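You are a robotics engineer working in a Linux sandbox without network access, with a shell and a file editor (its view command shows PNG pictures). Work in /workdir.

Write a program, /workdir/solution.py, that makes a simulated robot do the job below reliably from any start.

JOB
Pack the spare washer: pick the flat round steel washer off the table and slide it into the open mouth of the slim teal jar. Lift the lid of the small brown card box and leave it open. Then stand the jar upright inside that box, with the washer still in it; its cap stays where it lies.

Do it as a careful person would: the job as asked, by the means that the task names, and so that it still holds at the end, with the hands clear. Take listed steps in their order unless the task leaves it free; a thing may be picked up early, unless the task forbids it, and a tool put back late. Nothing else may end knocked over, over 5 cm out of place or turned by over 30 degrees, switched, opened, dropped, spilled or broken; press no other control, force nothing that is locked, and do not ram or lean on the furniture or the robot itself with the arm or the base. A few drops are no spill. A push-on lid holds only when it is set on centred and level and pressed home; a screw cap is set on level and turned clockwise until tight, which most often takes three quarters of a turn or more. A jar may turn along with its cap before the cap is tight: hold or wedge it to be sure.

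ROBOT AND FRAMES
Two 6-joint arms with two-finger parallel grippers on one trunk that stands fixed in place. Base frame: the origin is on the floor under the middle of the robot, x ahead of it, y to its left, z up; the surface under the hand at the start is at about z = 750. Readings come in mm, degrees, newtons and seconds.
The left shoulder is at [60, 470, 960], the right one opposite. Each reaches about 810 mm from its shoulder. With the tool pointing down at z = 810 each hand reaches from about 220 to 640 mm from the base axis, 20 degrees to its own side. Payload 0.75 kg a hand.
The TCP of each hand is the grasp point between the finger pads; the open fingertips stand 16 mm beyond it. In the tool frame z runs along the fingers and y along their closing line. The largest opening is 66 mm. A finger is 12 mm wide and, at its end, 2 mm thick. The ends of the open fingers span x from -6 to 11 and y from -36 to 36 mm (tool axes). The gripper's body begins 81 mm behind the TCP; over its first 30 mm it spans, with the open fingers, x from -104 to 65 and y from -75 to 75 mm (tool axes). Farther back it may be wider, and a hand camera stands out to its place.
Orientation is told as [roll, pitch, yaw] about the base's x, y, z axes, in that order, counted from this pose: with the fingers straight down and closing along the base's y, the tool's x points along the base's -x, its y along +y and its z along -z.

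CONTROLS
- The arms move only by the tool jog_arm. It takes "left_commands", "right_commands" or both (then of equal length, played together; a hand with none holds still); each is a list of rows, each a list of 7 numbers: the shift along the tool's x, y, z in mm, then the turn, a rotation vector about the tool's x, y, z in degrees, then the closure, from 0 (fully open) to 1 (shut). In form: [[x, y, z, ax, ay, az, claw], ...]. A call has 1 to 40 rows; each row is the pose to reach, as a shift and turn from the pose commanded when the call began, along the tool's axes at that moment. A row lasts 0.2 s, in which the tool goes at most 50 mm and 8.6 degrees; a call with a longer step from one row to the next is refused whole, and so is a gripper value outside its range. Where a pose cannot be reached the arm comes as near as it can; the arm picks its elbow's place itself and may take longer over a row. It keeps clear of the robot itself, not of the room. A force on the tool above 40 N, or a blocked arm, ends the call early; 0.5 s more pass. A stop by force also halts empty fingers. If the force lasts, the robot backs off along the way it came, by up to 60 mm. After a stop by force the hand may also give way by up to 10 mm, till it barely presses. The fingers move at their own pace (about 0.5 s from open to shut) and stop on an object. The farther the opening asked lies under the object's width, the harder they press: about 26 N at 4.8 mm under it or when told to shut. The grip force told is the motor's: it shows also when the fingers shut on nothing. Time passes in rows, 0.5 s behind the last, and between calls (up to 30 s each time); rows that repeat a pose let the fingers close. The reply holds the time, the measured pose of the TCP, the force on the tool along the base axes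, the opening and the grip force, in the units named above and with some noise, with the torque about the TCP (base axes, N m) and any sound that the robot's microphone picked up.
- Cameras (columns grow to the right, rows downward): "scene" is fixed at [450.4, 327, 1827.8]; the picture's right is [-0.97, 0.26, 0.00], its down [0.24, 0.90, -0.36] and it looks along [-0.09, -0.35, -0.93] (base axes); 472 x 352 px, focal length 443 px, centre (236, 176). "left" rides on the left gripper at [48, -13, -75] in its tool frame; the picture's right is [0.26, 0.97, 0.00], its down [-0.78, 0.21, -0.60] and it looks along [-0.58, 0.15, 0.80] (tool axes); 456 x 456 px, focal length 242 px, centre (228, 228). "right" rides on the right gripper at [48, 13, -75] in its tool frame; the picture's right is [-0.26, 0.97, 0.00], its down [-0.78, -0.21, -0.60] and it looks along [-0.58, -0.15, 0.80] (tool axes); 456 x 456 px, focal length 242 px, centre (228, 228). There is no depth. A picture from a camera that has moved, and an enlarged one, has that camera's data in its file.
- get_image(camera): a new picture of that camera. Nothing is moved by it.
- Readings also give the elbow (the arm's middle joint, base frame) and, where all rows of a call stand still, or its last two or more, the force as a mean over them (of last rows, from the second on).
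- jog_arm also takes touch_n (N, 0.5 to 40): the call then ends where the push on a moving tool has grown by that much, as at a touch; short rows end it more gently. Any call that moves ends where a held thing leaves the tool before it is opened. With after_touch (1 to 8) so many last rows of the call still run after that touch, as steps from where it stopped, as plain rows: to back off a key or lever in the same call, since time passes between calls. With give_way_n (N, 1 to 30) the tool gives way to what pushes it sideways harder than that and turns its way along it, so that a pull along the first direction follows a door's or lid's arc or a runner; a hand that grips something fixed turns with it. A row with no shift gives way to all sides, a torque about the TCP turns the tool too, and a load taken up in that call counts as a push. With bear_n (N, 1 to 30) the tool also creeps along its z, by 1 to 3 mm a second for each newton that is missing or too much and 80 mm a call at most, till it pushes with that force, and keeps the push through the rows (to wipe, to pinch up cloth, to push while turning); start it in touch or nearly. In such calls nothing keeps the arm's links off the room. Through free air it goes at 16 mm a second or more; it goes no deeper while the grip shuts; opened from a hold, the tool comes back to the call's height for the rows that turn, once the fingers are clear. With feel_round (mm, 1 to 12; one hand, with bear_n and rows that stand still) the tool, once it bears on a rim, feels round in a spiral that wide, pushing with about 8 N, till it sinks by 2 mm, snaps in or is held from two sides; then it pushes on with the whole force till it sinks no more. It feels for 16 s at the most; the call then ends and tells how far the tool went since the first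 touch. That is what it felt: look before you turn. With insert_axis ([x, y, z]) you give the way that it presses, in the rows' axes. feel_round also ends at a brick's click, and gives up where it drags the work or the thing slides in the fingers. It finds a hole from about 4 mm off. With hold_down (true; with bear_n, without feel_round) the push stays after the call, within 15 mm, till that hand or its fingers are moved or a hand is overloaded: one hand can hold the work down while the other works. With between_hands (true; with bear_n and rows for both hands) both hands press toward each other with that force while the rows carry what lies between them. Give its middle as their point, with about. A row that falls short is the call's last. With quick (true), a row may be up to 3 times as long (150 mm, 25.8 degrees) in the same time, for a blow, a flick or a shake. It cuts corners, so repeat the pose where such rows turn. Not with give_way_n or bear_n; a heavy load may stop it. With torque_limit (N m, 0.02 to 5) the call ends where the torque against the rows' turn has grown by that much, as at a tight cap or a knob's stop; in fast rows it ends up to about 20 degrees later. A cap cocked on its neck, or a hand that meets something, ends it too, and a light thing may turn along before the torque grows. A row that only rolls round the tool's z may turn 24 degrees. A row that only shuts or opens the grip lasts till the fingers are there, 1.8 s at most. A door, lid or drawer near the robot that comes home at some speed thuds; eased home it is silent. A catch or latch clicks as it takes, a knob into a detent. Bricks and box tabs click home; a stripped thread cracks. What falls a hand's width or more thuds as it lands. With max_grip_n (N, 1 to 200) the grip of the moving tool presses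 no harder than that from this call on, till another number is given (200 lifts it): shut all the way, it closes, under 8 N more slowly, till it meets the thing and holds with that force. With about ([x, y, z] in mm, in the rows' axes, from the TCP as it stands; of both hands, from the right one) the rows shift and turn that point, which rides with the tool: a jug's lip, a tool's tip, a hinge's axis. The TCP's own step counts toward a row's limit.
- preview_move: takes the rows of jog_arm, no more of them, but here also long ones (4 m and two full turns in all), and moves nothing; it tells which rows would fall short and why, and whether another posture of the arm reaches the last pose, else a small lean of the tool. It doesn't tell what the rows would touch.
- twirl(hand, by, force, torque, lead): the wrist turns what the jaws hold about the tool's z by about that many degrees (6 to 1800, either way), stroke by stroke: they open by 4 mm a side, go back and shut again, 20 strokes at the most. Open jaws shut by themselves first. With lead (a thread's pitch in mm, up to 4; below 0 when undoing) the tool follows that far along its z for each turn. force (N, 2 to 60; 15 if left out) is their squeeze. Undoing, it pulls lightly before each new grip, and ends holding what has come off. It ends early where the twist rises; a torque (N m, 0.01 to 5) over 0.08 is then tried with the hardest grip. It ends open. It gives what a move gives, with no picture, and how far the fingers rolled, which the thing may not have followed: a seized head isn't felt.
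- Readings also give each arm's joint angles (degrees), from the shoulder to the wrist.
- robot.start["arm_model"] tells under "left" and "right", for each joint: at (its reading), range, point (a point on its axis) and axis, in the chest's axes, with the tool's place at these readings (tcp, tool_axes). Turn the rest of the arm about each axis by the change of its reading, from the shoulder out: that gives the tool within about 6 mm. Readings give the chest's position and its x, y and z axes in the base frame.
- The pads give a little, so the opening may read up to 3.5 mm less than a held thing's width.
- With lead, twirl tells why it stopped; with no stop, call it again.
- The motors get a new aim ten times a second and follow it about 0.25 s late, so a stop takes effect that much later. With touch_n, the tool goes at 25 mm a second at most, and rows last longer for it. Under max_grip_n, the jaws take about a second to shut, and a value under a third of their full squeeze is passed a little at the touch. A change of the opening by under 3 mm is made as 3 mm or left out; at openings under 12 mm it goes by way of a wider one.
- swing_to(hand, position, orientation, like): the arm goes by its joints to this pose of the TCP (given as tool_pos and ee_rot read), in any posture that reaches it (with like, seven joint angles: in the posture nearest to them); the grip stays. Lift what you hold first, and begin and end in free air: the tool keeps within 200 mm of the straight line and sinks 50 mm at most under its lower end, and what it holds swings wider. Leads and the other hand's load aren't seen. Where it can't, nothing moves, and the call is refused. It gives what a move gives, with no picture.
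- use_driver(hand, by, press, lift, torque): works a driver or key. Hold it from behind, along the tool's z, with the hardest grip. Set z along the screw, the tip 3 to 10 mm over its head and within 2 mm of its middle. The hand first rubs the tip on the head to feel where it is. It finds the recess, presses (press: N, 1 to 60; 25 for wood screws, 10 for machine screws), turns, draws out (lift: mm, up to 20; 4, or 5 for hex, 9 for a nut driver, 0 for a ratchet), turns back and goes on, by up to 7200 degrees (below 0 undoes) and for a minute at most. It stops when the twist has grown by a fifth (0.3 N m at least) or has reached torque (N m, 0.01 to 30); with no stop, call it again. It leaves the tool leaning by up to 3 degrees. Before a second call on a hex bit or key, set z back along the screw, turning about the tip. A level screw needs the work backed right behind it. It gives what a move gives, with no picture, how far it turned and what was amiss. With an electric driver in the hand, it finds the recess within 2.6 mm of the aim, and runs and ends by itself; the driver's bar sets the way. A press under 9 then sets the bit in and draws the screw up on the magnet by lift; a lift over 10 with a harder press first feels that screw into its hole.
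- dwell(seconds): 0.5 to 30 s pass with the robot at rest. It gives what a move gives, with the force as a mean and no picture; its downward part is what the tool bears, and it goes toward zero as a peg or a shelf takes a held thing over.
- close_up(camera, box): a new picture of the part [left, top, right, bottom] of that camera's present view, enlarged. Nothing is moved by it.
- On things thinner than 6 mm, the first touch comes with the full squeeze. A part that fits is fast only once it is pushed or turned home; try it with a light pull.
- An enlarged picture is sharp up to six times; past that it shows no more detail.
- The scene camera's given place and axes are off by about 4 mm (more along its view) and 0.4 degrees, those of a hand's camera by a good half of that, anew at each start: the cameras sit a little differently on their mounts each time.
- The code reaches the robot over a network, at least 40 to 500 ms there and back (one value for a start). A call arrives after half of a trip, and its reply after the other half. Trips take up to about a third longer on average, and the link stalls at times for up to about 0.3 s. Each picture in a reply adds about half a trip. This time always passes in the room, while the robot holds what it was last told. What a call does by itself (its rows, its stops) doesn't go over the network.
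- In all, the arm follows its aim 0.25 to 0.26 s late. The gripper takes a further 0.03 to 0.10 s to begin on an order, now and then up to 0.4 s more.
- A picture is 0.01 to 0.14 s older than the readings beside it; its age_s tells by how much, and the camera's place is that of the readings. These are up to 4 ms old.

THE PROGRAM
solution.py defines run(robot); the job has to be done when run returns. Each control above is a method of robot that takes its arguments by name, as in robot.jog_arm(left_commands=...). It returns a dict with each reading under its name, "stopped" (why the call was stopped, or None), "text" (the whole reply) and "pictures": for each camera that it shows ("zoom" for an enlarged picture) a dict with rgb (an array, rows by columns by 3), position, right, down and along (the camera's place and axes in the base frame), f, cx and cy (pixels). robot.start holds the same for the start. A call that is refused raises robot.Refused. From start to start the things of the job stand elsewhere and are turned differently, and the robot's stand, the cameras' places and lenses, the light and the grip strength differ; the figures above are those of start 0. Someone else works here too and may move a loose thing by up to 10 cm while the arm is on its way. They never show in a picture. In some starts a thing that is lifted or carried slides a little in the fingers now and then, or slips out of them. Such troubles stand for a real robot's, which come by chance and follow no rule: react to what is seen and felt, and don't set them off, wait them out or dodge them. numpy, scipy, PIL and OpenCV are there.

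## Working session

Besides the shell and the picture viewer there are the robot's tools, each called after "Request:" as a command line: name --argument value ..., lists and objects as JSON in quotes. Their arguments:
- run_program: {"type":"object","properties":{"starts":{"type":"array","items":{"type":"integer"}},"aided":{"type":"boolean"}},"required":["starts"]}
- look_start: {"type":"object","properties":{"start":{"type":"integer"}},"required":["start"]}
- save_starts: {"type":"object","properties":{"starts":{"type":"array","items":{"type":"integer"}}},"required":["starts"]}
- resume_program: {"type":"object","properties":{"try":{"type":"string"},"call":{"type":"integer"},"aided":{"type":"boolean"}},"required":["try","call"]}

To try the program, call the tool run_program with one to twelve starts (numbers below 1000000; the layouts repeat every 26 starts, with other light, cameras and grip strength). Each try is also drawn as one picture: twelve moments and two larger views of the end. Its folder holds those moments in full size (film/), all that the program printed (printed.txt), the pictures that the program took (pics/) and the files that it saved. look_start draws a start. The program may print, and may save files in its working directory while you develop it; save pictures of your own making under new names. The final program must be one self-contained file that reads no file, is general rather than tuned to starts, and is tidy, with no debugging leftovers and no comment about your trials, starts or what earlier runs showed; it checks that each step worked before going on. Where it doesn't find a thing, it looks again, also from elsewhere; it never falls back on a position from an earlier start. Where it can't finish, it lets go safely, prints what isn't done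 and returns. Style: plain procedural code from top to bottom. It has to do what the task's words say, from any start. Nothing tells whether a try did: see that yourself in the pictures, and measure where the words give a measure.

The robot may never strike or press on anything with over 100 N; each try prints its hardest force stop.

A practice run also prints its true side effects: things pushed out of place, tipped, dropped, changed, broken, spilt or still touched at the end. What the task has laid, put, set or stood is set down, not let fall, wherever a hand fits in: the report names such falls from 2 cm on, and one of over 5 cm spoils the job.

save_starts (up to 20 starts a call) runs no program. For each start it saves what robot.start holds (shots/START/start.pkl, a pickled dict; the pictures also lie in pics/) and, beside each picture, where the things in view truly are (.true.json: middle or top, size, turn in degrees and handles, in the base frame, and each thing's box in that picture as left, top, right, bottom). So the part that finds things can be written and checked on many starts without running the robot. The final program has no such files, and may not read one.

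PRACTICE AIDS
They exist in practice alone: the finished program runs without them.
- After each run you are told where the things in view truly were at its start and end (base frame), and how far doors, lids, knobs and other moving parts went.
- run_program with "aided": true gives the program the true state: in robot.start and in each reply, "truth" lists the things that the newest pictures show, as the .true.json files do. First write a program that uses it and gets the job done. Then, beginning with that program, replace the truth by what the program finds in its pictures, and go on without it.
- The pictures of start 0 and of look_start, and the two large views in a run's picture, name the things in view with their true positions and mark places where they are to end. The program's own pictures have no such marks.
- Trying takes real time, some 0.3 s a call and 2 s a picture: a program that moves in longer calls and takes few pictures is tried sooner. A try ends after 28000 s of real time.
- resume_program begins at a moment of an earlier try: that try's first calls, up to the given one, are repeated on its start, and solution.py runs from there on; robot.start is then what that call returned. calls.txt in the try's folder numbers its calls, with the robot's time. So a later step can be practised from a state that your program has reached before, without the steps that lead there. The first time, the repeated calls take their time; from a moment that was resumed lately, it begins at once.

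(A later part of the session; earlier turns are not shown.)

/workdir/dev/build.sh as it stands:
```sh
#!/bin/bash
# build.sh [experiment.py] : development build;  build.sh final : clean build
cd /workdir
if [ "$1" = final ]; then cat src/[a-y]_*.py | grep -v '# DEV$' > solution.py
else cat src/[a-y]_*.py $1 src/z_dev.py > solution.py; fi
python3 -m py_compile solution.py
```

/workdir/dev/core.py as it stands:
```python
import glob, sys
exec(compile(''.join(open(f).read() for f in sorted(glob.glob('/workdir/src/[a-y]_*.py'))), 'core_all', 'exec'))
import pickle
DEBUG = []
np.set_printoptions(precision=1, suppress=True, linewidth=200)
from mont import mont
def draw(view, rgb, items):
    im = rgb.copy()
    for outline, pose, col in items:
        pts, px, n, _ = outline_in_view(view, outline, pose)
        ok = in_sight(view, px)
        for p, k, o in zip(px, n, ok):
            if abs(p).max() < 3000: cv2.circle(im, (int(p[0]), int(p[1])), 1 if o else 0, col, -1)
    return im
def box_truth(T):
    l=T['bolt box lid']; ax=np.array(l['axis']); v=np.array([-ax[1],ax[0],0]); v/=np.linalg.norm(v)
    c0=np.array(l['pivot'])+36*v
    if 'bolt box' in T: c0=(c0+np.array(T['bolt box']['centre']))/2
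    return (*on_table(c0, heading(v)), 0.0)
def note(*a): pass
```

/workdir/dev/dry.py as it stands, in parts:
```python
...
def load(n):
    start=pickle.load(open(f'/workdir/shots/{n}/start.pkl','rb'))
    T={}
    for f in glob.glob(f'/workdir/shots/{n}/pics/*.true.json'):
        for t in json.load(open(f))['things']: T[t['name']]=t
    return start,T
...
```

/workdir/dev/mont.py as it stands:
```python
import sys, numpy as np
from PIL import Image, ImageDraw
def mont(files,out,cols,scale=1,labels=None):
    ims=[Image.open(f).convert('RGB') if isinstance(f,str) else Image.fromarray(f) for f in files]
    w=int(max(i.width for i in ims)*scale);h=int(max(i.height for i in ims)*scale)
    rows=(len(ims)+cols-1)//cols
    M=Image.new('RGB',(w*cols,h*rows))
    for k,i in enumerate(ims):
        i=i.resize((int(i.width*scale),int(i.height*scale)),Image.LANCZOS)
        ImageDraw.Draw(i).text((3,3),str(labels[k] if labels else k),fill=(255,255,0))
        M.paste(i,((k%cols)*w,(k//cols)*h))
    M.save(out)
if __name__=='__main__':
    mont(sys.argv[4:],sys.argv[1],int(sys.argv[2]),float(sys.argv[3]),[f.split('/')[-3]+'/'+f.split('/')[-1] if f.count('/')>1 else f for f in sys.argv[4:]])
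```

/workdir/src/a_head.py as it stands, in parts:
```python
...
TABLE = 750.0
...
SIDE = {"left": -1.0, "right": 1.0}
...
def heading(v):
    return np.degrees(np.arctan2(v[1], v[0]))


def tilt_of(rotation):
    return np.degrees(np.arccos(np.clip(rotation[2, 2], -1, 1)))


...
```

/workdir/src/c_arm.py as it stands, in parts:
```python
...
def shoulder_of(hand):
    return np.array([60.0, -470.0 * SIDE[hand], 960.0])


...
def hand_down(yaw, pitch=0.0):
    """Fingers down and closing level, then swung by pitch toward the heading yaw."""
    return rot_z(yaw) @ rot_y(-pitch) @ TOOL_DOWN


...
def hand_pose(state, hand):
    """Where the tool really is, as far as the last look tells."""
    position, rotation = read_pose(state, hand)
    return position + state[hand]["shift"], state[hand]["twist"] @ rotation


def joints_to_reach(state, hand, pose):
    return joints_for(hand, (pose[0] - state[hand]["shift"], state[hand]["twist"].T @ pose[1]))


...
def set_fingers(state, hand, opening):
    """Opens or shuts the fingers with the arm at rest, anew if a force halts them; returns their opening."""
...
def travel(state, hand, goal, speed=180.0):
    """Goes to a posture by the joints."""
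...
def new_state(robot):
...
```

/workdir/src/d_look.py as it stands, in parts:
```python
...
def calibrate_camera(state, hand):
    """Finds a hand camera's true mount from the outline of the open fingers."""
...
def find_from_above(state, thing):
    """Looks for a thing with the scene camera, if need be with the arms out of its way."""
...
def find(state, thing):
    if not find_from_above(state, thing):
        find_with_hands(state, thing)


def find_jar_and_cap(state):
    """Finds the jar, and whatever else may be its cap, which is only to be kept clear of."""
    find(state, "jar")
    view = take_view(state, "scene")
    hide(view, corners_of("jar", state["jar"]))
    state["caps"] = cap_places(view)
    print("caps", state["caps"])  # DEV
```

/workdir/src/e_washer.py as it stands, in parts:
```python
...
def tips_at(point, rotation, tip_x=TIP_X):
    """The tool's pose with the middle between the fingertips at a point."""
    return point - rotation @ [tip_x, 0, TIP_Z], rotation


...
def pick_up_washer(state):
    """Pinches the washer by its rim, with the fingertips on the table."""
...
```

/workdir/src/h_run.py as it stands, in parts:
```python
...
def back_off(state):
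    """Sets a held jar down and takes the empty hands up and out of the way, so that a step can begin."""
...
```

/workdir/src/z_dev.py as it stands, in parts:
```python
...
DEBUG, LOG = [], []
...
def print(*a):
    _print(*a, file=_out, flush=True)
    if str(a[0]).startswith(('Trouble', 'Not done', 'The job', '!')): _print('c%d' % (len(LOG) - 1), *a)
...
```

Request:
run_program --starts '[107,108,109,110,111,112,113,114,115,116,117,118]' --aided false

```text
start 107: the program ran to its end; ended at 198 s after 116 calls; force stops 0; side effects: none; picture: runs/034_start107/film.png
truly, at the start (base frame, mm): washer middle [310.0, -155.0, 751.0], turned 127.0 degrees; teal jar top [394.0, 164.0, 754.0], turned -78.0 degrees; bolt box lid middle [564.0, 327.0, 801.0], turned to -0.0 degrees (shut 0.0, open 130.0); teal ribbed jar middle [394.0, 164.0, 847.0], turned -78.0 degrees; spares box top [568.0, 328.0, 754.0], turned -70.0 degrees
truly, at the end (base frame, mm): teal jar top [570.0, 326.0, 776.0], turned -51.0 degrees; bolt box lid middle [622.0, 348.0, 834.0], turned to 121.0 degrees (shut 0.0, open 130.0); teal ribbed jar middle [569.0, 326.0, 870.0], turned -51.0 degrees
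truly, parts that move: bolt box lid turns from 0 (shut) to 130 (open) degrees: -0 at the start, -0 to 121 on the way, 121 at the end
The job is done.

start 108: the program ran to its end; ended at 193 s after 114 calls; force stops 0; side effects: none; picture: runs/034_start108/film.png
truly, at the start (base frame, mm): washer middle [431.0, -151.0, 751.0], turned -139.0 degrees; teal jar top [338.0, -63.0, 754.0], turned -93.0 degrees; bolt box lid middle [476.0, 162.0, 801.0], turned to -0.0 degrees (shut 0.0, open 130.0); teal ribbed jar middle [338.0, -63.0, 847.0], turned -93.0 degrees; spares box top [474.0, 165.0, 754.0], turned 36.0 degrees; bolt box middle [474.0, 165.0, 775.0], turned 36.0 degrees
truly, at the end (base frame, mm): washer middle [469.0, 166.0, 778.0], turned -47.0 degrees; teal jar top [468.0, 166.0, 777.0], turned -66.0 degrees; bolt box lid middle [437.0, 215.0, 833.0], turned to 123.2 degrees (shut 0.0, open 130.0); teal ribbed jar middle [469.0, 163.0, 870.0], turned -66.0 degrees; spares box top [471.0, 167.0, 754.0], turned 35.0 degrees; vice jaw middle [290.0, 730.0, 820.0], slid to 0.0 (shut 0.0, open 80.0)
truly, parts that move: bolt box lid turns from 0 (shut) to 130 (open) degrees: -0 at the start, -0 to 123.2 on the way, 123.2 at the end; vice jaw slides from 0 (shut) to 80 (open) mm: 0 at the start, 0 to 0 on the way, 0 at the end
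The job is done.

start 109: the program ran to its end; ended at 223 s after 114 calls; force stops 0; side effects: none; picture: runs/034_start109/film.png
truly, at the start (base frame, mm): washer middle [263.0, -149.0, 751.0], turned 37.0 degrees; teal jar top [361.0, 114.0, 754.0], turned -144.0 degrees; bolt box lid middle [482.0, 258.0, 801.0], turned to -0.0 degrees (shut 0.0, open 130.0); teal ribbed jar middle [361.0, 114.0, 847.0], turned -144.0 degrees; spares box top [481.0, 262.0, 754.0], turned 21.0 degrees; bolt box middle [481.0, 262.0, 775.0], turned 21.0 degrees
truly, at the end (base frame, mm): teal jar top [477.0, 264.0, 776.0], turned -120.0 degrees; bolt box lid middle [459.0, 319.0, 835.0], turned to 120.3 degrees (shut 0.0, open 130.0); teal ribbed jar middle [477.0, 263.0, 869.0], turned -120.0 degrees; spares box top [478.0, 265.0, 754.0], turned 20.0 degrees
truly, parts that move: bolt box lid turns from 0 (shut) to 130 (open) degrees: -0 at the start, -0 to 120.3 on the way, 120.3 at the end
The job is done.

start 110: the program ran to its end; ended at 239 s after 121 calls; force stops 0; side effects: none; picture: runs/034_start110/film.png
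truly, at the start (base frame, mm): washer middle [316.0, -213.0, 751.0], turned 92.0 degrees; bolt box lid middle [536.0, 255.0, 801.0], turned to -0.0 degrees (shut 0.0, open 130.0); teal ribbed jar middle [380.0, 78.0, 847.0], turned -106.0 degrees; spares box top [538.0, 251.0, 754.0], turned -154.0 degrees; bolt box middle [538.0, 251.0, 775.0], turned -154.0 degrees
truly, at the end (base frame, mm): teal jar top [547.0, 253.0, 777.0], turned -78.0 degrees; bolt box lid middle [564.0, 197.0, 834.0], turned to 122.8 degrees (shut 0.0, open 130.0); teal ribbed jar middle [545.0, 256.0, 870.0], turned -78.0 degrees; spares box top [539.0, 250.0, 754.0], turned -154.0 degrees
truly, parts that move: bolt box lid turns from 0 (shut) to 130 (open) degrees: -0 at the start, -0 to 122.8 on the way, 122.8 at the end
The job is done.

start 111: the program ran to its end; ended at 73 s after 80 calls; force stops 0; side effects: none; picture: runs/034_start111/film.png
truly, at the start (base frame, mm): washer middle [452.0, -290.0, 751.0], turned 132.0 degrees; teal jar top [434.0, 119.0, 754.0], turned 61.0 degrees; bolt box lid middle [597.0, 199.0, 801.0], turned to -0.0 degrees (shut 0.0, open 130.0); teal ribbed jar middle [434.0, 119.0, 847.0], turned 61.0 degrees; spares box top [597.0, 195.0, 754.0], turned -179.0 degrees
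truly, at the end (base frame, mm): washer middle [586.0, 140.0, 751.0], turned -96.0 degrees; teal jar top [434.0, 119.0, 754.0], turned 61.0 degrees; bolt box lid middle [599.0, 203.0, 801.0], turned to -0.0 degrees (shut 0.0, open 130.0); teal ribbed jar middle [434.0, 119.0, 847.0], turned 61.0 degrees; spares box top [599.0, 199.0, 754.0], turned 178.0 degrees; vice jaw middle [340.0, 680.0, 820.0], slid to 0.0 (shut 0.0, open 80.0)
truly, parts that move: bolt box lid turns from 0 (shut) to 130 (open) degrees: -0 at the start, -0 to -0 on the way, -0 at the end; vice jaw slides from 0 (shut) to 80 (open) mm: 0 at the start, 0 to 0 on the way, 0 at the end
Trouble: what the right hand held has slipped out
Trouble: what the right hand held has slipped out
Trouble: no hand can reach the washer
Trouble: no hand can reach the washer
Trouble: no hand can reach the washer
Trouble: no hand can reach the washer
Trouble: no hand can reach the washer
Trouble: no hand can reach the washer
Trouble: no hand can reach the washer
Not done: putting the washer into the jar; opening the box's lid; standing the jar in the box

start 112: the program ran to its end; ended at 204 s after 116 calls; force stops 0; side effects: none; picture: runs/034_start112/film.png
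truly, at the start (base frame, mm): washer middle [264.0, -332.0, 751.0], turned -29.0 degrees; bolt box lid middle [458.0, 102.0, 801.0], turned to -0.0 degrees (shut 0.0, open 130.0); teal ribbed jar middle [463.0, -74.0, 847.0], turned 155.0 degrees; spares box top [454.0, 103.0, 754.0], turned 73.0 degrees; bolt box middle [454.0, 103.0, 775.0], turned 73.0 degrees
truly, at the end (base frame, mm): teal jar top [450.0, 99.0, 776.0], turned 163.0 degrees; bolt box lid middle [395.0, 120.0, 834.0], turned to 121.7 degrees (shut 0.0, open 130.0); teal ribbed jar middle [450.0, 99.0, 870.0], turned 163.0 degrees; spares box top [450.0, 104.0, 754.0], turned 74.0 degrees; tumbler middle [500.0, 512.0, 796.0], turned -90.0 degrees
truly, parts that move: bolt box lid turns from 0 (shut) to 130 (open) degrees: -0 at the start, -0 to 121.7 on the way, 121.7 at the end
The job is done.

start 113: the program ran to its end; ended at 193 s after 115 calls; force stops 0; side effects: none; picture: runs/034_start113/film.png
truly, at the start (base frame, mm): washer middle [373.0, -139.0, 751.0], turned 23.0 degrees; teal jar top [459.0, 135.0, 754.0], turned 17.0 degrees; bolt box lid middle [594.0, 374.0, 801.0], turned to -0.0 degrees (shut 0.0, open 130.0); teal ribbed jar middle [459.0, 135.0, 847.0], turned 17.0 degrees; spares box top [595.0, 370.0, 754.0], turned -158.0 degrees
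truly, at the end (base frame, mm): teal jar top [603.0, 372.0, 776.0], turned 44.0 degrees; bolt box lid middle [617.0, 315.0, 834.0], turned to 120.7 degrees (shut 0.0, open 130.0); teal ribbed jar middle [604.0, 372.0, 870.0], turned 44.0 degrees
truly, parts that move: bolt box lid turns from 0 (shut) to 130 (open) degrees: -0 at the start, -0 to 120.7 on the way, 120.7 at the end
The job is done.

start 114: the program ran to its end; ended at 239 s after 134 calls; force stops 0; side effects: none; picture: runs/034_start114/film.png
truly, at the start (base frame, mm): washer middle [476.0, -170.0, 751.0], turned 74.0 degrees; bolt box lid middle [566.0, 194.0, 801.0], turned to -0.0 degrees (shut 0.0, open 130.0); teal ribbed jar middle [327.0, 74.0, 847.0], turned 55.0 degrees; spares box top [569.0, 192.0, 754.0], turned -125.0 degrees
truly, at the end (base frame, mm): washer middle [571.0, 189.0, 778.0], turned -142.0 degrees; teal jar top [570.0, 190.0, 776.0], turned 76.0 degrees; bolt box lid middle [619.0, 157.0, 834.0], turned to 123.0 degrees (shut 0.0, open 130.0); teal ribbed jar middle [573.0, 188.0, 870.0], turned 76.0 degrees; spares box top [571.0, 191.0, 754.0], turned -125.0 degrees
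truly, parts that move: bolt box lid turns from 0 (shut) to 130 (open) degrees: -0 at the start, -0 to 123 on the way, 123 at the end
Trouble: what the right hand held has slipped out
The job is done.

start 115: the program ran to its end; ended at 223 s after 113 calls; force stops 0; side effects: none; picture: runs/034_start115/film.png
truly, at the start (base frame, mm): washer middle [371.0, -264.0, 751.0], turned 119.0 degrees; teal jar top [395.0, 193.0, 754.0], turned -147.0 degrees; bolt box lid middle [504.0, 324.0, 801.0], turned to -0.0 degrees (shut 0.0, open 130.0); teal ribbed jar middle [395.0, 193.0, 847.0], turned -147.0 degrees; spares box top [500.0, 323.0, 754.0], turned 103.0 degrees; bolt box middle [500.0, 323.0, 775.0], turned 103.0 degrees
truly, at the end (base frame, mm): teal jar top [500.0, 318.0, 776.0], turned -124.0 degrees; bolt box lid middle [441.0, 310.0, 834.0], turned to 122.7 degrees (shut 0.0, open 130.0); teal ribbed jar middle [500.0, 318.0, 870.0], turned -124.0 degrees
truly, parts that move: bolt box lid turns from 0 (shut) to 130 (open) degrees: -0 at the start, -0 to 122.7 on the way, 122.7 at the end; vice jaw slides from 0 (shut) to 80 (open) mm: 0 at the start, 0 to 0 on the way, 0 at the end; vice screw bar turns from 0 (shut) to 200 (open) degrees: 0 at the start, 0 to 0 on the way, 0 at the end
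The job is done.

start 116: the program ran to its end; ended at 301 s after 163 calls; force stops 0; side effects: none; picture: runs/034_start116/film.png
truly, at the start (base frame, mm): washer middle [464.0, -126.0, 751.0], turned 159.0 degrees; bolt box lid middle [668.0, 215.0, 801.0], turned to -0.0 degrees (shut 0.0, open 130.0); teal ribbed jar middle [353.0, 2.0, 847.0], turned 102.0 degrees; spares box top [666.0, 212.0, 754.0], turned 152.0 degrees
truly, at the end (base frame, mm): teal jar top [670.0, 206.0, 776.0], turned 132.0 degrees; bolt box lid middle [638.0, 158.0, 834.0], turned to 120.9 degrees (shut 0.0, open 130.0); teal ribbed jar middle [671.0, 207.0, 870.0], turned 132.0 degrees
truly, parts that move: bolt box lid turns from 0 (shut) to 130 (open) degrees: -0 at the start, -0 to 120.9 on the way, 120.9 at the end
Trouble: the washer is not where it was seen
Trouble: what the left hand held has slipped out
The job is done.

start 117: the program ran to its end; ended at 219 s after 134 calls; force stops 0; side effects: none; picture: runs/034_start117/film.png
truly, at the start (base frame, mm): washer middle [422.0, -133.0, 751.0], turned -156.0 degrees; teal jar top [431.0, 158.0, 754.0], turned 131.0 degrees; bolt box lid middle [603.0, 179.0, 801.0], turned to -0.0 degrees (shut 0.0, open 130.0); teal ribbed jar middle [431.0, 158.0, 847.0], turned 131.0 degrees; spares box top [605.0, 175.0, 754.0], turned -155.0 degrees
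truly, at the end (base frame, mm): washer middle [617.0, 167.0, 777.0], turned -179.0 degrees; teal jar top [601.0, 172.0, 776.0], turned 151.0 degrees; bolt box lid middle [630.0, 122.0, 835.0], turned to 118.6 degrees (shut 0.0, open 130.0); teal ribbed jar middle [603.0, 172.0, 870.0], turned 151.0 degrees; spares box top [607.0, 173.0, 754.0], turned -156.0 degrees; vice jaw middle [340.0, 680.0, 820.0], slid to 0.0 (shut 0.0, open 80.0); vice screw bar middle [265.0, 680.0, 796.0], turned to 0.0 degrees (shut 0.0, open 200.0)
truly, parts that move: bolt box lid turns from 0 (shut) to 130 (open) degrees: -0 at the start, -0 to 118.6 on the way, 118.6 at the end; vice jaw slides from 0 (shut) to 80 (open) mm: 0 at the start, 0 to 0 on the way, 0 at the end; vice screw bar turns from 0 (shut) to 200 (open) degrees: 0 at the start, 0 to 0 on the way, 0 at the end
Trouble: what the right hand held has slipped out
Trouble: what the left hand held has slipped out
The job is done.

start 118: the program ran to its end; ended at 350 s after 214 calls; force stops 1, the hardest at 49 N; side effects: none; picture: runs/034_start118/film.png
truly, at the start (base frame, mm): washer middle [368.0, -142.0, 751.0], turned -161.0 degrees; teal jar top [418.0, -55.0, 754.0], turned -98.0 degrees; bolt box lid middle [455.0, 142.0, 801.0], turned to -0.0 degrees (shut 0.0, open 130.0); teal ribbed jar middle [418.0, -55.0, 847.0], turned -98.0 degrees; spares box top [452.0, 145.0, 754.0], turned 47.0 degrees; bolt box middle [452.0, 145.0, 775.0], turned 47.0 degrees
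truly, at the end (base frame, mm): washer middle [444.0, 142.0, 777.0], turned -13.0 degrees; teal jar top [446.0, 145.0, 776.0], turned -87.0 degrees; bolt box lid middle [402.0, 184.0, 833.0], turned to 124.2 degrees (shut 0.0, open 130.0); teal ribbed jar middle [446.0, 142.0, 870.0], turned -87.0 degrees; spares box top [445.0, 144.0, 754.0], turned 47.0 degrees; vice jaw middle [340.0, 680.0, 820.0], slid to 0.0 (shut 0.0, open 80.0); vice screw bar middle [265.0, 680.0, 796.0], turned to 0.0 degrees (shut 0.0, open 200.0); tumbler middle [535.0, 550.0, 796.0], turned -90.0 degrees
truly, parts that move: bolt box lid turns from 0 (shut) to 130 (open) degrees: -0 at the start, -0 to 124.2 on the way, 124.2 at the end; vice jaw slides from 0 (shut) to 80 (open) mm: 0 at the start, 0 to 0 on the way, 0 at the end; vice screw bar turns from 0 (shut) to 200 (open) degrees: 0 at the start, 0 to 0 on the way, 0 at the end
Trouble: what the right hand held has slipped out
Trouble: what the right hand held has slipped out
Trouble: what the left hand held has slipped out
Trouble: what the left hand held has slipped out
The job is done.
```

View /workdir/runs/034_start111/film.png

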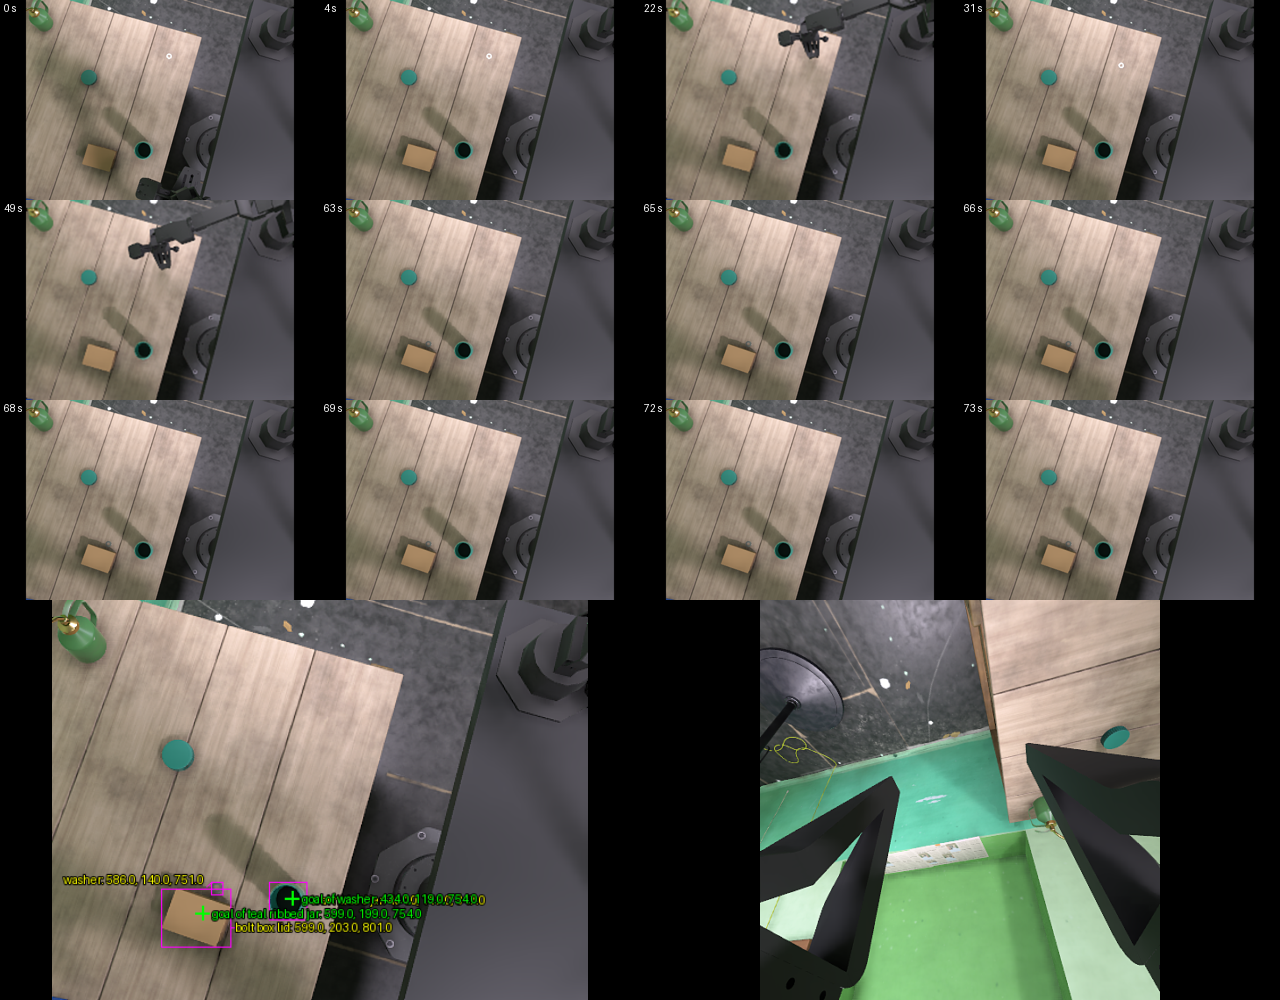

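View /workdir/runs/034_start118/film.png

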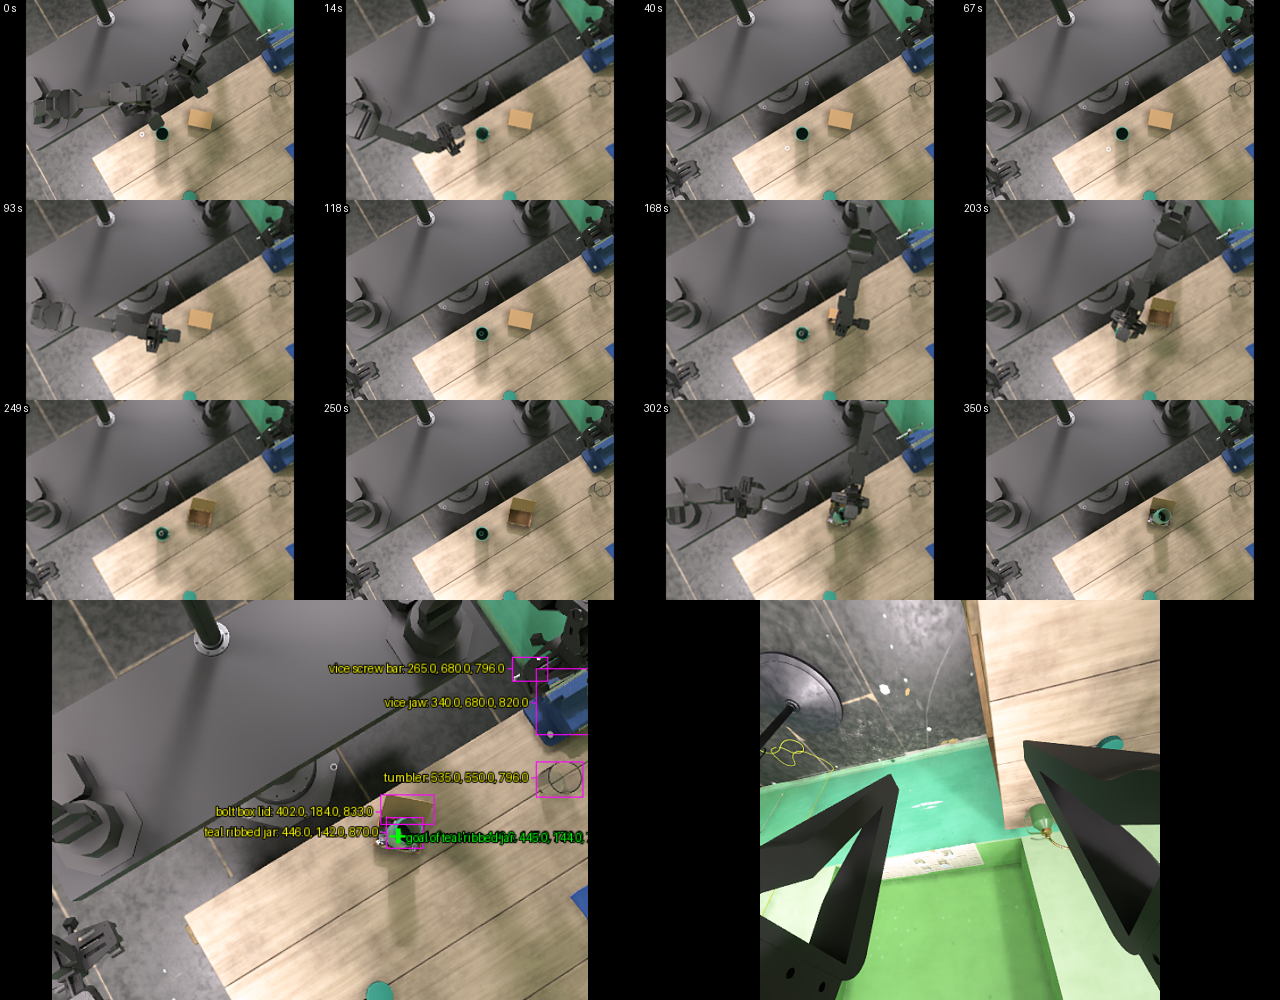

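```bash
cd /workdir; sed -n 18,50p runs/034_start111/calls.txt | cut -c1-220; echo; grep -n -i "stop\|force" runs/034_start118/calls.txt | cut -c1-260 | head -20; head -3 runs/034_start118/calls.txt | cut -c1-300
```

```text
18 15.0 s jog_arm
19 16.0 s jog_arm
20 16.1 s close_up
21 18.1 s jog_arm
22 21.9 s jog_arm
23 25.5 s jog_arm
24 27.9 s jog_arm
25 30.6 s jog_arm
26 30.7 s get_image
27 31.1 s close_up
28 31.2 s get_image
29 31.5 s get_image
30 31.9 s close_up
31 35.2 s jog_arm
32 35.3 s close_up
33 37.3 s jog_arm
34 37.4 s close_up
35 39.3 s jog_arm
36 40.7 s jog_arm
37 40.8 s close_up
38 42.3 s jog_arm
39 43.3 s jog_arm
40 43.4 s close_up
41 45.3 s jog_arm
42 49.2 s jog_arm
43 54.9 s jog_arm
44 57.4 s jog_arm
45 62.4 s jog_arm
46 62.5 s get_image
47 62.9 s close_up
48 63.0 s get_image
49 63.3 s get_image
50 63.7 s close_up

1 0.1 s get_image
2 0.2 s get_image
3 3.4 s jog_arm
```

```bash
cd /workdir; cat > dev/slips.py <<'EOF'
from core import *
np.set_printoptions(precision=0,suppress=True)
for f in sorted(glob.glob('/workdir/runs/0[23]*/log.pkl')):
    L=pickle.load(open(f,'rb'))['log']
    for i,(n,kw,r) in enumerate(L):
        s=r.get('stopped') or ''
        if 'left the tool' in s:
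            h='left' if '(left' in s else 'right'
            if L[i-1][2].get(h+'_opening',0)>40: continue
            R=Rotation.from_euler('xyz',r[h+'_ee_rot'],degrees=True).as_matrix()
            k=max(j for j in range(i) if L[j][2].get(h+'_opening',0)>30)+1
            R0=Rotation.from_euler('xyz',L[k][2][h+'_ee_rot'],degrees=True).as_matrix()
            w=[t for _,_,rr in L[i+3:i+12] for t in rr.get('truth') or [] if t['name']=='washer']
            p=np.array(r[h+'_tool_pos']); 
            print(f.split('/')[-2],'height %.0f'%(p[2]-766),'tilt %.0f'%tilt_of(R@R0.T), 'went', w and round(np.linalg.norm((np.array(w[0]['centre'])-p)[:2])), w and w[0]['centre'])
EOF
cd dev; python3 slips.py
```

```text
Traceback (most recent call last):
  File "/workdir/dev/slips.py", line 12, in <module>
    R0=Rotation.from_euler('xyz',L[k][2][h+'_ee_rot'],degrees=True).as_matrix()
                                 ~~~~~~~^^^^^^^^^^^^^
KeyError: 'right_ee_rot'
```

```bash
cd /workdir/dev; python3 - <<'EOF'
s=open('slips.py').read()
s=s.replace("if L[i-1][2].get(h+'_opening',0)>40: continue","J=[j for j in range(i) if h+'_opening' in L[j][2]]\n            if L[J[-1]][2][h+'_opening']>40: continue")
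s=s.replace("k=max(j for j in range(i) if L[j][2].get(h+'_opening',0)>30)+1","k=max(j for j in J if L[j][2][h+'_opening']>30)")
open('slips.py','w').write(s)
EOF
python3 slips.py
```

```text
022_start67 height 187 tilt 17 went 24 [505.0, -178.0, 751.0]
030_start58 height 109 tilt 12 went 13 [327.0, -201.0, 751.0]
030_start58 height 211 tilt 27 went 9 [388.0, -27.0, 751.0]
030_start58 height 258 tilt 23 went 25 [394.0, 2.0, 751.0]
030_start58 height 337 tilt 24 went 43 [443.0, -263.0, 751.0]
031_start67 height 252 tilt 21 went 14 [388.0, 6.0, 755.0]
031_start73 height 30 tilt 1 went 7 [366.0, -150.0, 751.0]
031_start73 height 191 tilt 20 went 12 [269.0, 24.0, 755.0]
031_start78 height 196 tilt 35 went 12 [367.0, -3.0, 751.0]
031_start78 height 269 tilt 56 went 852 [383.0, -690.0, 1.0]
032_start87 height 247 tilt 60 went 21 [474.0, 130.0, 755.0]
033_start97 height 286 tilt 24 went 17 [318.0, -74.0, 751.0]
033_start97 height 110 tilt 1 went 50 [278.0, -103.0, 751.0]
033_start97 height 275 tilt 21 went 17 [295.0, -100.0, 751.0]
033_start98 height 255 tilt 12 went 11 [683.0, -246.0, 751.0]
033_start98 height 56 tilt 0 went 12 [684.0, -246.0, 751.0]
033_start98 height 275 tilt 13 went 44 [595.0, -114.0, 751.0]
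```

```bash
cd /workdir; dev/build.sh; echo ok
```

```text
ok
```

Request:
run_program --starts '[118,111]' --aided true

```text
start 118: the program ran to its end; ended at 247 s after 138 calls; force stops 0; side effects: none; picture: runs/035_start118/film.png
truly, at the start (base frame, mm): washer middle [368.0, -142.0, 751.0], turned -161.0 degrees; teal jar top [418.0, -55.0, 754.0], turned -98.0 degrees; bolt box lid middle [455.0, 142.0, 801.0], turned to -0.0 degrees (shut 0.0, open 130.0); teal ribbed jar middle [418.0, -55.0, 847.0], turned -98.0 degrees; spares box top [452.0, 145.0, 754.0], turned 47.0 degrees; bolt box middle [452.0, 145.0, 775.0], turned 47.0 degrees
truly, at the end (base frame, mm): washer middle [444.0, 139.0, 778.0], turned 170.0 degrees; teal jar top [447.0, 144.0, 777.0], turned -84.0 degrees; bolt box lid middle [403.0, 184.0, 833.0], turned to 124.0 degrees (shut 0.0, open 130.0); teal ribbed jar middle [450.0, 141.0, 870.0], turned -84.0 degrees; spares box top [446.0, 143.0, 754.0], turned 47.0 degrees; vice jaw middle [340.0, 680.0, 820.0], slid to 0.0 (shut 0.0, open 80.0); vice screw bar middle [265.0, 680.0, 796.0], turned to 0.0 degrees (shut 0.0, open 200.0); tumbler middle [535.0, 550.0, 796.0], turned -90.0 degrees
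truly, parts that move: bolt box lid turns from 0 (shut) to 130 (open) degrees: -0 at the start, -0 to 124 on the way, 124 at the end; vice jaw slides from 0 (shut) to 80 (open) mm: 0 at the start, 0 to 0 on the way, 0 at the end; vice screw bar turns from 0 (shut) to 200 (open) degrees: 0 at the start, 0 to 0 on the way, 0 at the end
c138 The job is done.

start 111: the program ran to its end; ended at 224 s after 133 calls; force stops 0; side effects: none; picture: runs/035_start111/film.png
truly, at the start (base frame, mm): washer middle [452.0, -290.0, 751.0], turned 132.0 degrees; teal jar top [434.0, 119.0, 754.0], turned 61.0 degrees; bolt box lid middle [597.0, 199.0, 801.0], turned to -0.0 degrees (shut 0.0, open 130.0); teal ribbed jar middle [434.0, 119.0, 847.0], turned 61.0 degrees; spares box top [597.0, 195.0, 754.0], turned -179.0 degrees
truly, at the end (base frame, mm): teal jar top [604.0, 192.0, 776.0], turned 76.0 degrees; bolt box lid middle [599.0, 136.0, 835.0], turned to 120.2 degrees (shut 0.0, open 130.0); teal ribbed jar middle [604.0, 192.0, 870.0], turned 76.0 degrees; spares box top [598.0, 193.0, 754.0], turned -179.0 degrees; vice jaw middle [340.0, 680.0, 820.0], slid to 0.0 (shut 0.0, open 80.0)
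truly, parts that move: bolt box lid turns from 0 (shut) to 130 (open) degrees: -0 at the start, -0 to 120.2 on the way, 120.2 at the end; vice jaw slides from 0 (shut) to 80 (open) mm: 0 at the start, 0 to 0 on the way, 0 at the end
c23 ! stopped: stopped in row 16 (right hand): the held thing left the tool; the commanded pose is now th
c23 Trouble: what the right hand held has slipped out
c133 The job is done.
```

```bash
cd /workdir; awk '{printf "%s:%s%s ", $1, $2, ($4=="jog_arm"?"":substr($4,1,1))} NR%20==0{print ""}' runs/034_start118/calls.txt; ls runs/034_start118 runs/034_start118/film; cat runs/034_start118/printed.txt; ls runs/034_start118/pics | tr '\n' ' ' | cut -c1-3000
```

```text
1:0.1g 2:0.2g 3:3.4 4:7.0 5:7.1g 6:7.5c 7:7.7g 8:7.9g 9:8.1c 10:8.9g 11:9.4c 12:14.0 13:14.1c 14:16.0 15:16.1c 16:17.9 17:19.3 18:20.5 19:20.6c 20:22.1 
21:23.1 22:23.2c 23:24.1 24:25.9 25:30.3 26:33.3 27:35.3 28:39.7 29:39.8g 30:40.1c 31:40.2g 32:40.5g 33:40.8c 34:44.7 35:44.8c 36:46.7 37:46.8c 38:48.6 39:50.0 40:50.1c 
41:51.6 42:52.6 43:52.7c 44:54.6 45:58.0 46:61.2 47:63.2 48:66.5 49:66.5g 50:66.9c 51:67.0g 52:67.2g 53:67.6c 54:71.2 55:71.3c 56:73.2 57:73.2c 58:75.1 59:76.5 60:77.7 
61:77.8c 62:79.5 63:80.5 64:80.6c 65:82.5 66:86.3 67:89.5 68:89.6c 69:93.3 70:94.5 71:94.6c 72:97.5 73:100.1 74:103.1 75:104.9 76:109.2 77:109.2c 78:110.6 79:110.7c 80:110.8c 
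81:113.7 82:117.1 83:117.2g 84:117.5c 85:117.7g 86:117.8g 87:118.0c 88:120.9 89:121.0c 90:125.2 91:125.3c 92:127.6 93:127.7c 94:129.2 95:129.3c 96:132.0 97:134.2 98:142.0 99:143.9 100:147.3 
101:147.4g 102:147.6c 103:152.6 104:152.7c 105:158.3 106:158.4c 107:160.7 108:160.8c 109:162.5 110:163.7 111:163.8c 112:166.6 113:167.8 114:176.4 115:178.2 116:180.0 117:182.8 118:182.9g 119:183.1c 120:186.0 
121:186.1c 122:189.8 123:192.2 124:192.3g 125:192.6c 126:192.8g 127:193.0g 128:193.2c 129:197.6 130:197.7c 131:199.4 132:199.5c 133:200.8 134:200.9c 135:203.2 136:204.4 137:204.5c 138:205.9 139:206.0c 140:207.9 
141:211.3 142:214.1 143:216.1 144:220.5 145:220.6g 146:220.9c 147:221.1g 148:221.3g 149:221.5c 150:225.9 151:226.0c 152:227.8 153:227.9c 154:229.2 155:230.4 156:230.5c 157:232.8 158:232.9c 159:234.3 160:234.4c 
161:236.3 162:240.0 163:242.9 164:244.9 165:249.3 166:249.4g 167:249.8c 168:249.9g 169:250.1g 170:250.3c 171:254.8 172:254.9c 173:256.6 174:257.8 175:257.9c 176:260.4 177:261.6 178:262.8 179:262.9c 180:265.2 
181:270.0 182:276.8 183:276.9c 184:284.8 185:285.8 186:285.9c 187:293.1 188:293.2c 189:294.6 190:294.7c 191:295.6 192:295.7c 193:297.0 194:298.2 195:299.4 196:302.0 197:302.1c 198:303.2 199:304.2 200:305.2 
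201:306.2 202:307.2 203:308.2 204:308.3c 205:317.1 206:325.7 207:334.3 208:337.5 209:338.5 210:340.3 211:343.5 212:343.6c 213:346.5 214:349.7 runs/034_start118:
calls.txt
film
film.png
pics
printed.txt
solution.py

runs/034_start118/film:
00_0s.png
01_14s.png
02_40s.png
03_67s.png
04_93s.png
05_118s.png
06_168s.png
07_203s.png
08_249s.png
09_250s.png
10_302s.png
11_350s.png
Trouble: what the right hand held has slipped out
Trouble: what the right hand held has slipped out
Trouble: what the left hand held has slipped out
Trouble: what the left hand held has slipped out
The job is done.
000_left.json 000_left.png 000_right.json 000_right.png 000_scene.json 000_scene.png 001_left.json 001_left.png 002_right.json 002_right.png 006_scene.json 006_scene.png 007_zoom.json 007_zoom.png 008_scene.json 008_scene.png 009_scene.json 009_scene.png 010_zoom.json 010_zoom.png 011_scene.json 011_scene.png 012_zoom.json 012_zoom.png 015_zoom.json 015_zoom.png 017_zoom.json 017_zoom.png 022_zoom.json 022_zoom.png 025_zoom.json 025_zoom.png 035_scene.json 035_scene.png 036_zoom.json 036_zoom.png 037_scene.json 037_scene.png 038_scene.json 038_scene.png 039_zoom.json 039_zoom.png 041_zoom.json 041_zoom.png 044_zoom.json 044_zoom.png 047_zoom.json 047_zoom.png 051_zoom.json 051_zoom.png 059_scene.json 059_scene.png 060_zoom.json 060_zoom.png 061_scene.json 061_scene.png 062_scene.json 062_scene.png 063_zoom.json 063_zoom.png 065_zoom.json 065_zoom.png 068_zoom.json 068_zoom.png 072_zoom.json 072_zoom.png 076_zoom.json 076_zoom.png 081_zoom.json 081_zoom.png 085_zoom.json 085_zoom.png 093_zoom.json 093_zoom.png 095_zoom.json 095_zoom.png 096_zoom.json 096_zoom.png 100_scene.json 100_scene.png 101_zoom.json 101_zoom.png 102_scene.json 102_scene.png 103_scene.json 103_scene.png 104_zoom.json 104_zoom.png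 106_zoom.json 106_zoom.png 109_zoom.json 109_zoom.png 111_zoom.json 111_zoom.png 113_zoom.json 113_zoom.png 121_scene.json 121_scene.png 122_zoom.json 122_zoom.png 124_zoom.json 124_zoom.png 127_zoom.json 127_zoom.png 129_zoom.json 129_zoom.png 132_zoom.json 132_zoom.png 141_scene.json 141_scene.png 142_zoom.json 142_zoom.png 144_zoom.json 144_zoom.png 147_scene.json 147_scene.png 148_zoom.json 148_zoom.png 149_scene.json 149_scene.png 150_scene.json 150_scene.png 151_zoom.json 151_zoom.png 153_zoom.json 153_zoom.png 155_zoom.json 155_zoom.png 157_zoom.json 157_zoom.png 161_zoom.json 161_zoom.png 163_zoom.json 163_zoom.png 170_scene.json 170_scene.png 171_zoom.json 171_zoom.png 172_scene.json 172_scene.png 173_scene.json 173_scene.png 174_zoom.json 174_zoom.png 176_zoom.json 176_zoom.png 178_zoom.json 178_zoom.png 181_zoom.json 181_zoom.png 183_zoom.json 183_zoom.png 186_zoom.json 186_zoom.png 193_scene.json 193_scene.png 194_zoom.json 194_zoom.png 195_scene.json 195_scene.png 196_scene.json 196_scene.png 197_zoom.json 197_zoom.png 199_zoom.json 199_zoom.png 202_zoom.json 202_zoom.png 206_zoom.json 206_zoom.png 211_zoom.json 211_zoom.png 215_zoom.json 215_zoom.png 217_zoom.json 217_zoom.png 219_zoom.json 219_zoom.png 221_zoom.json 221_zoom.png 227_zoom.json 227_zoom.png 234_zoom.json 234_zoom.png 244_zoom.json 244_zoom.png 
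```

```bash
cd /workdir; cat > dev/x13.py <<'EOF'


def run(robot):
    state = new_state(robot)
    for hand in SIDE:
        calibrate_camera(state, hand)
    old = plan_reach
    for least in (25, 25, 0, 25, 0, 0):
        globals()['plan_reach'] = lambda s, h, t, hs, ps: old(s, ['right'], t, hs, range(least, 51, 5))
        try:
            back_off(state); find_jar_and_cap(state)
            if state['box'] is None: find(state, 'box')
            if not find_from_above(state, 'washer'):
                print('! lost'); return
            pick_up_washer(state)
            p, R = hand_pose(state, 'right')
            at = np.array([480., -230, TABLE + 255])
            goal = tips_at(at, hand_down(heading(at - shoulder_of('right')), 55))
            travel(state, 'right', joints_to_reach(state, 'right', goal), 120)
            set_fingers(state, 'right', 32)
            back_off(state)
            robot.get_image(camera='scene')
            w = [t for t in LOG[-1][2].get('truth') or [] if t['name'] == 'washer']
            print('! tilt %.0f went' % (55 - tilt_of(-R)), w and round(np.linalg.norm((w[0]['centre'] - at)[:2])))
        except Trouble as t:
            print('Trouble', least, t)
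EOF
dev/build.sh dev/x13.py
```

```text
(no output)
```

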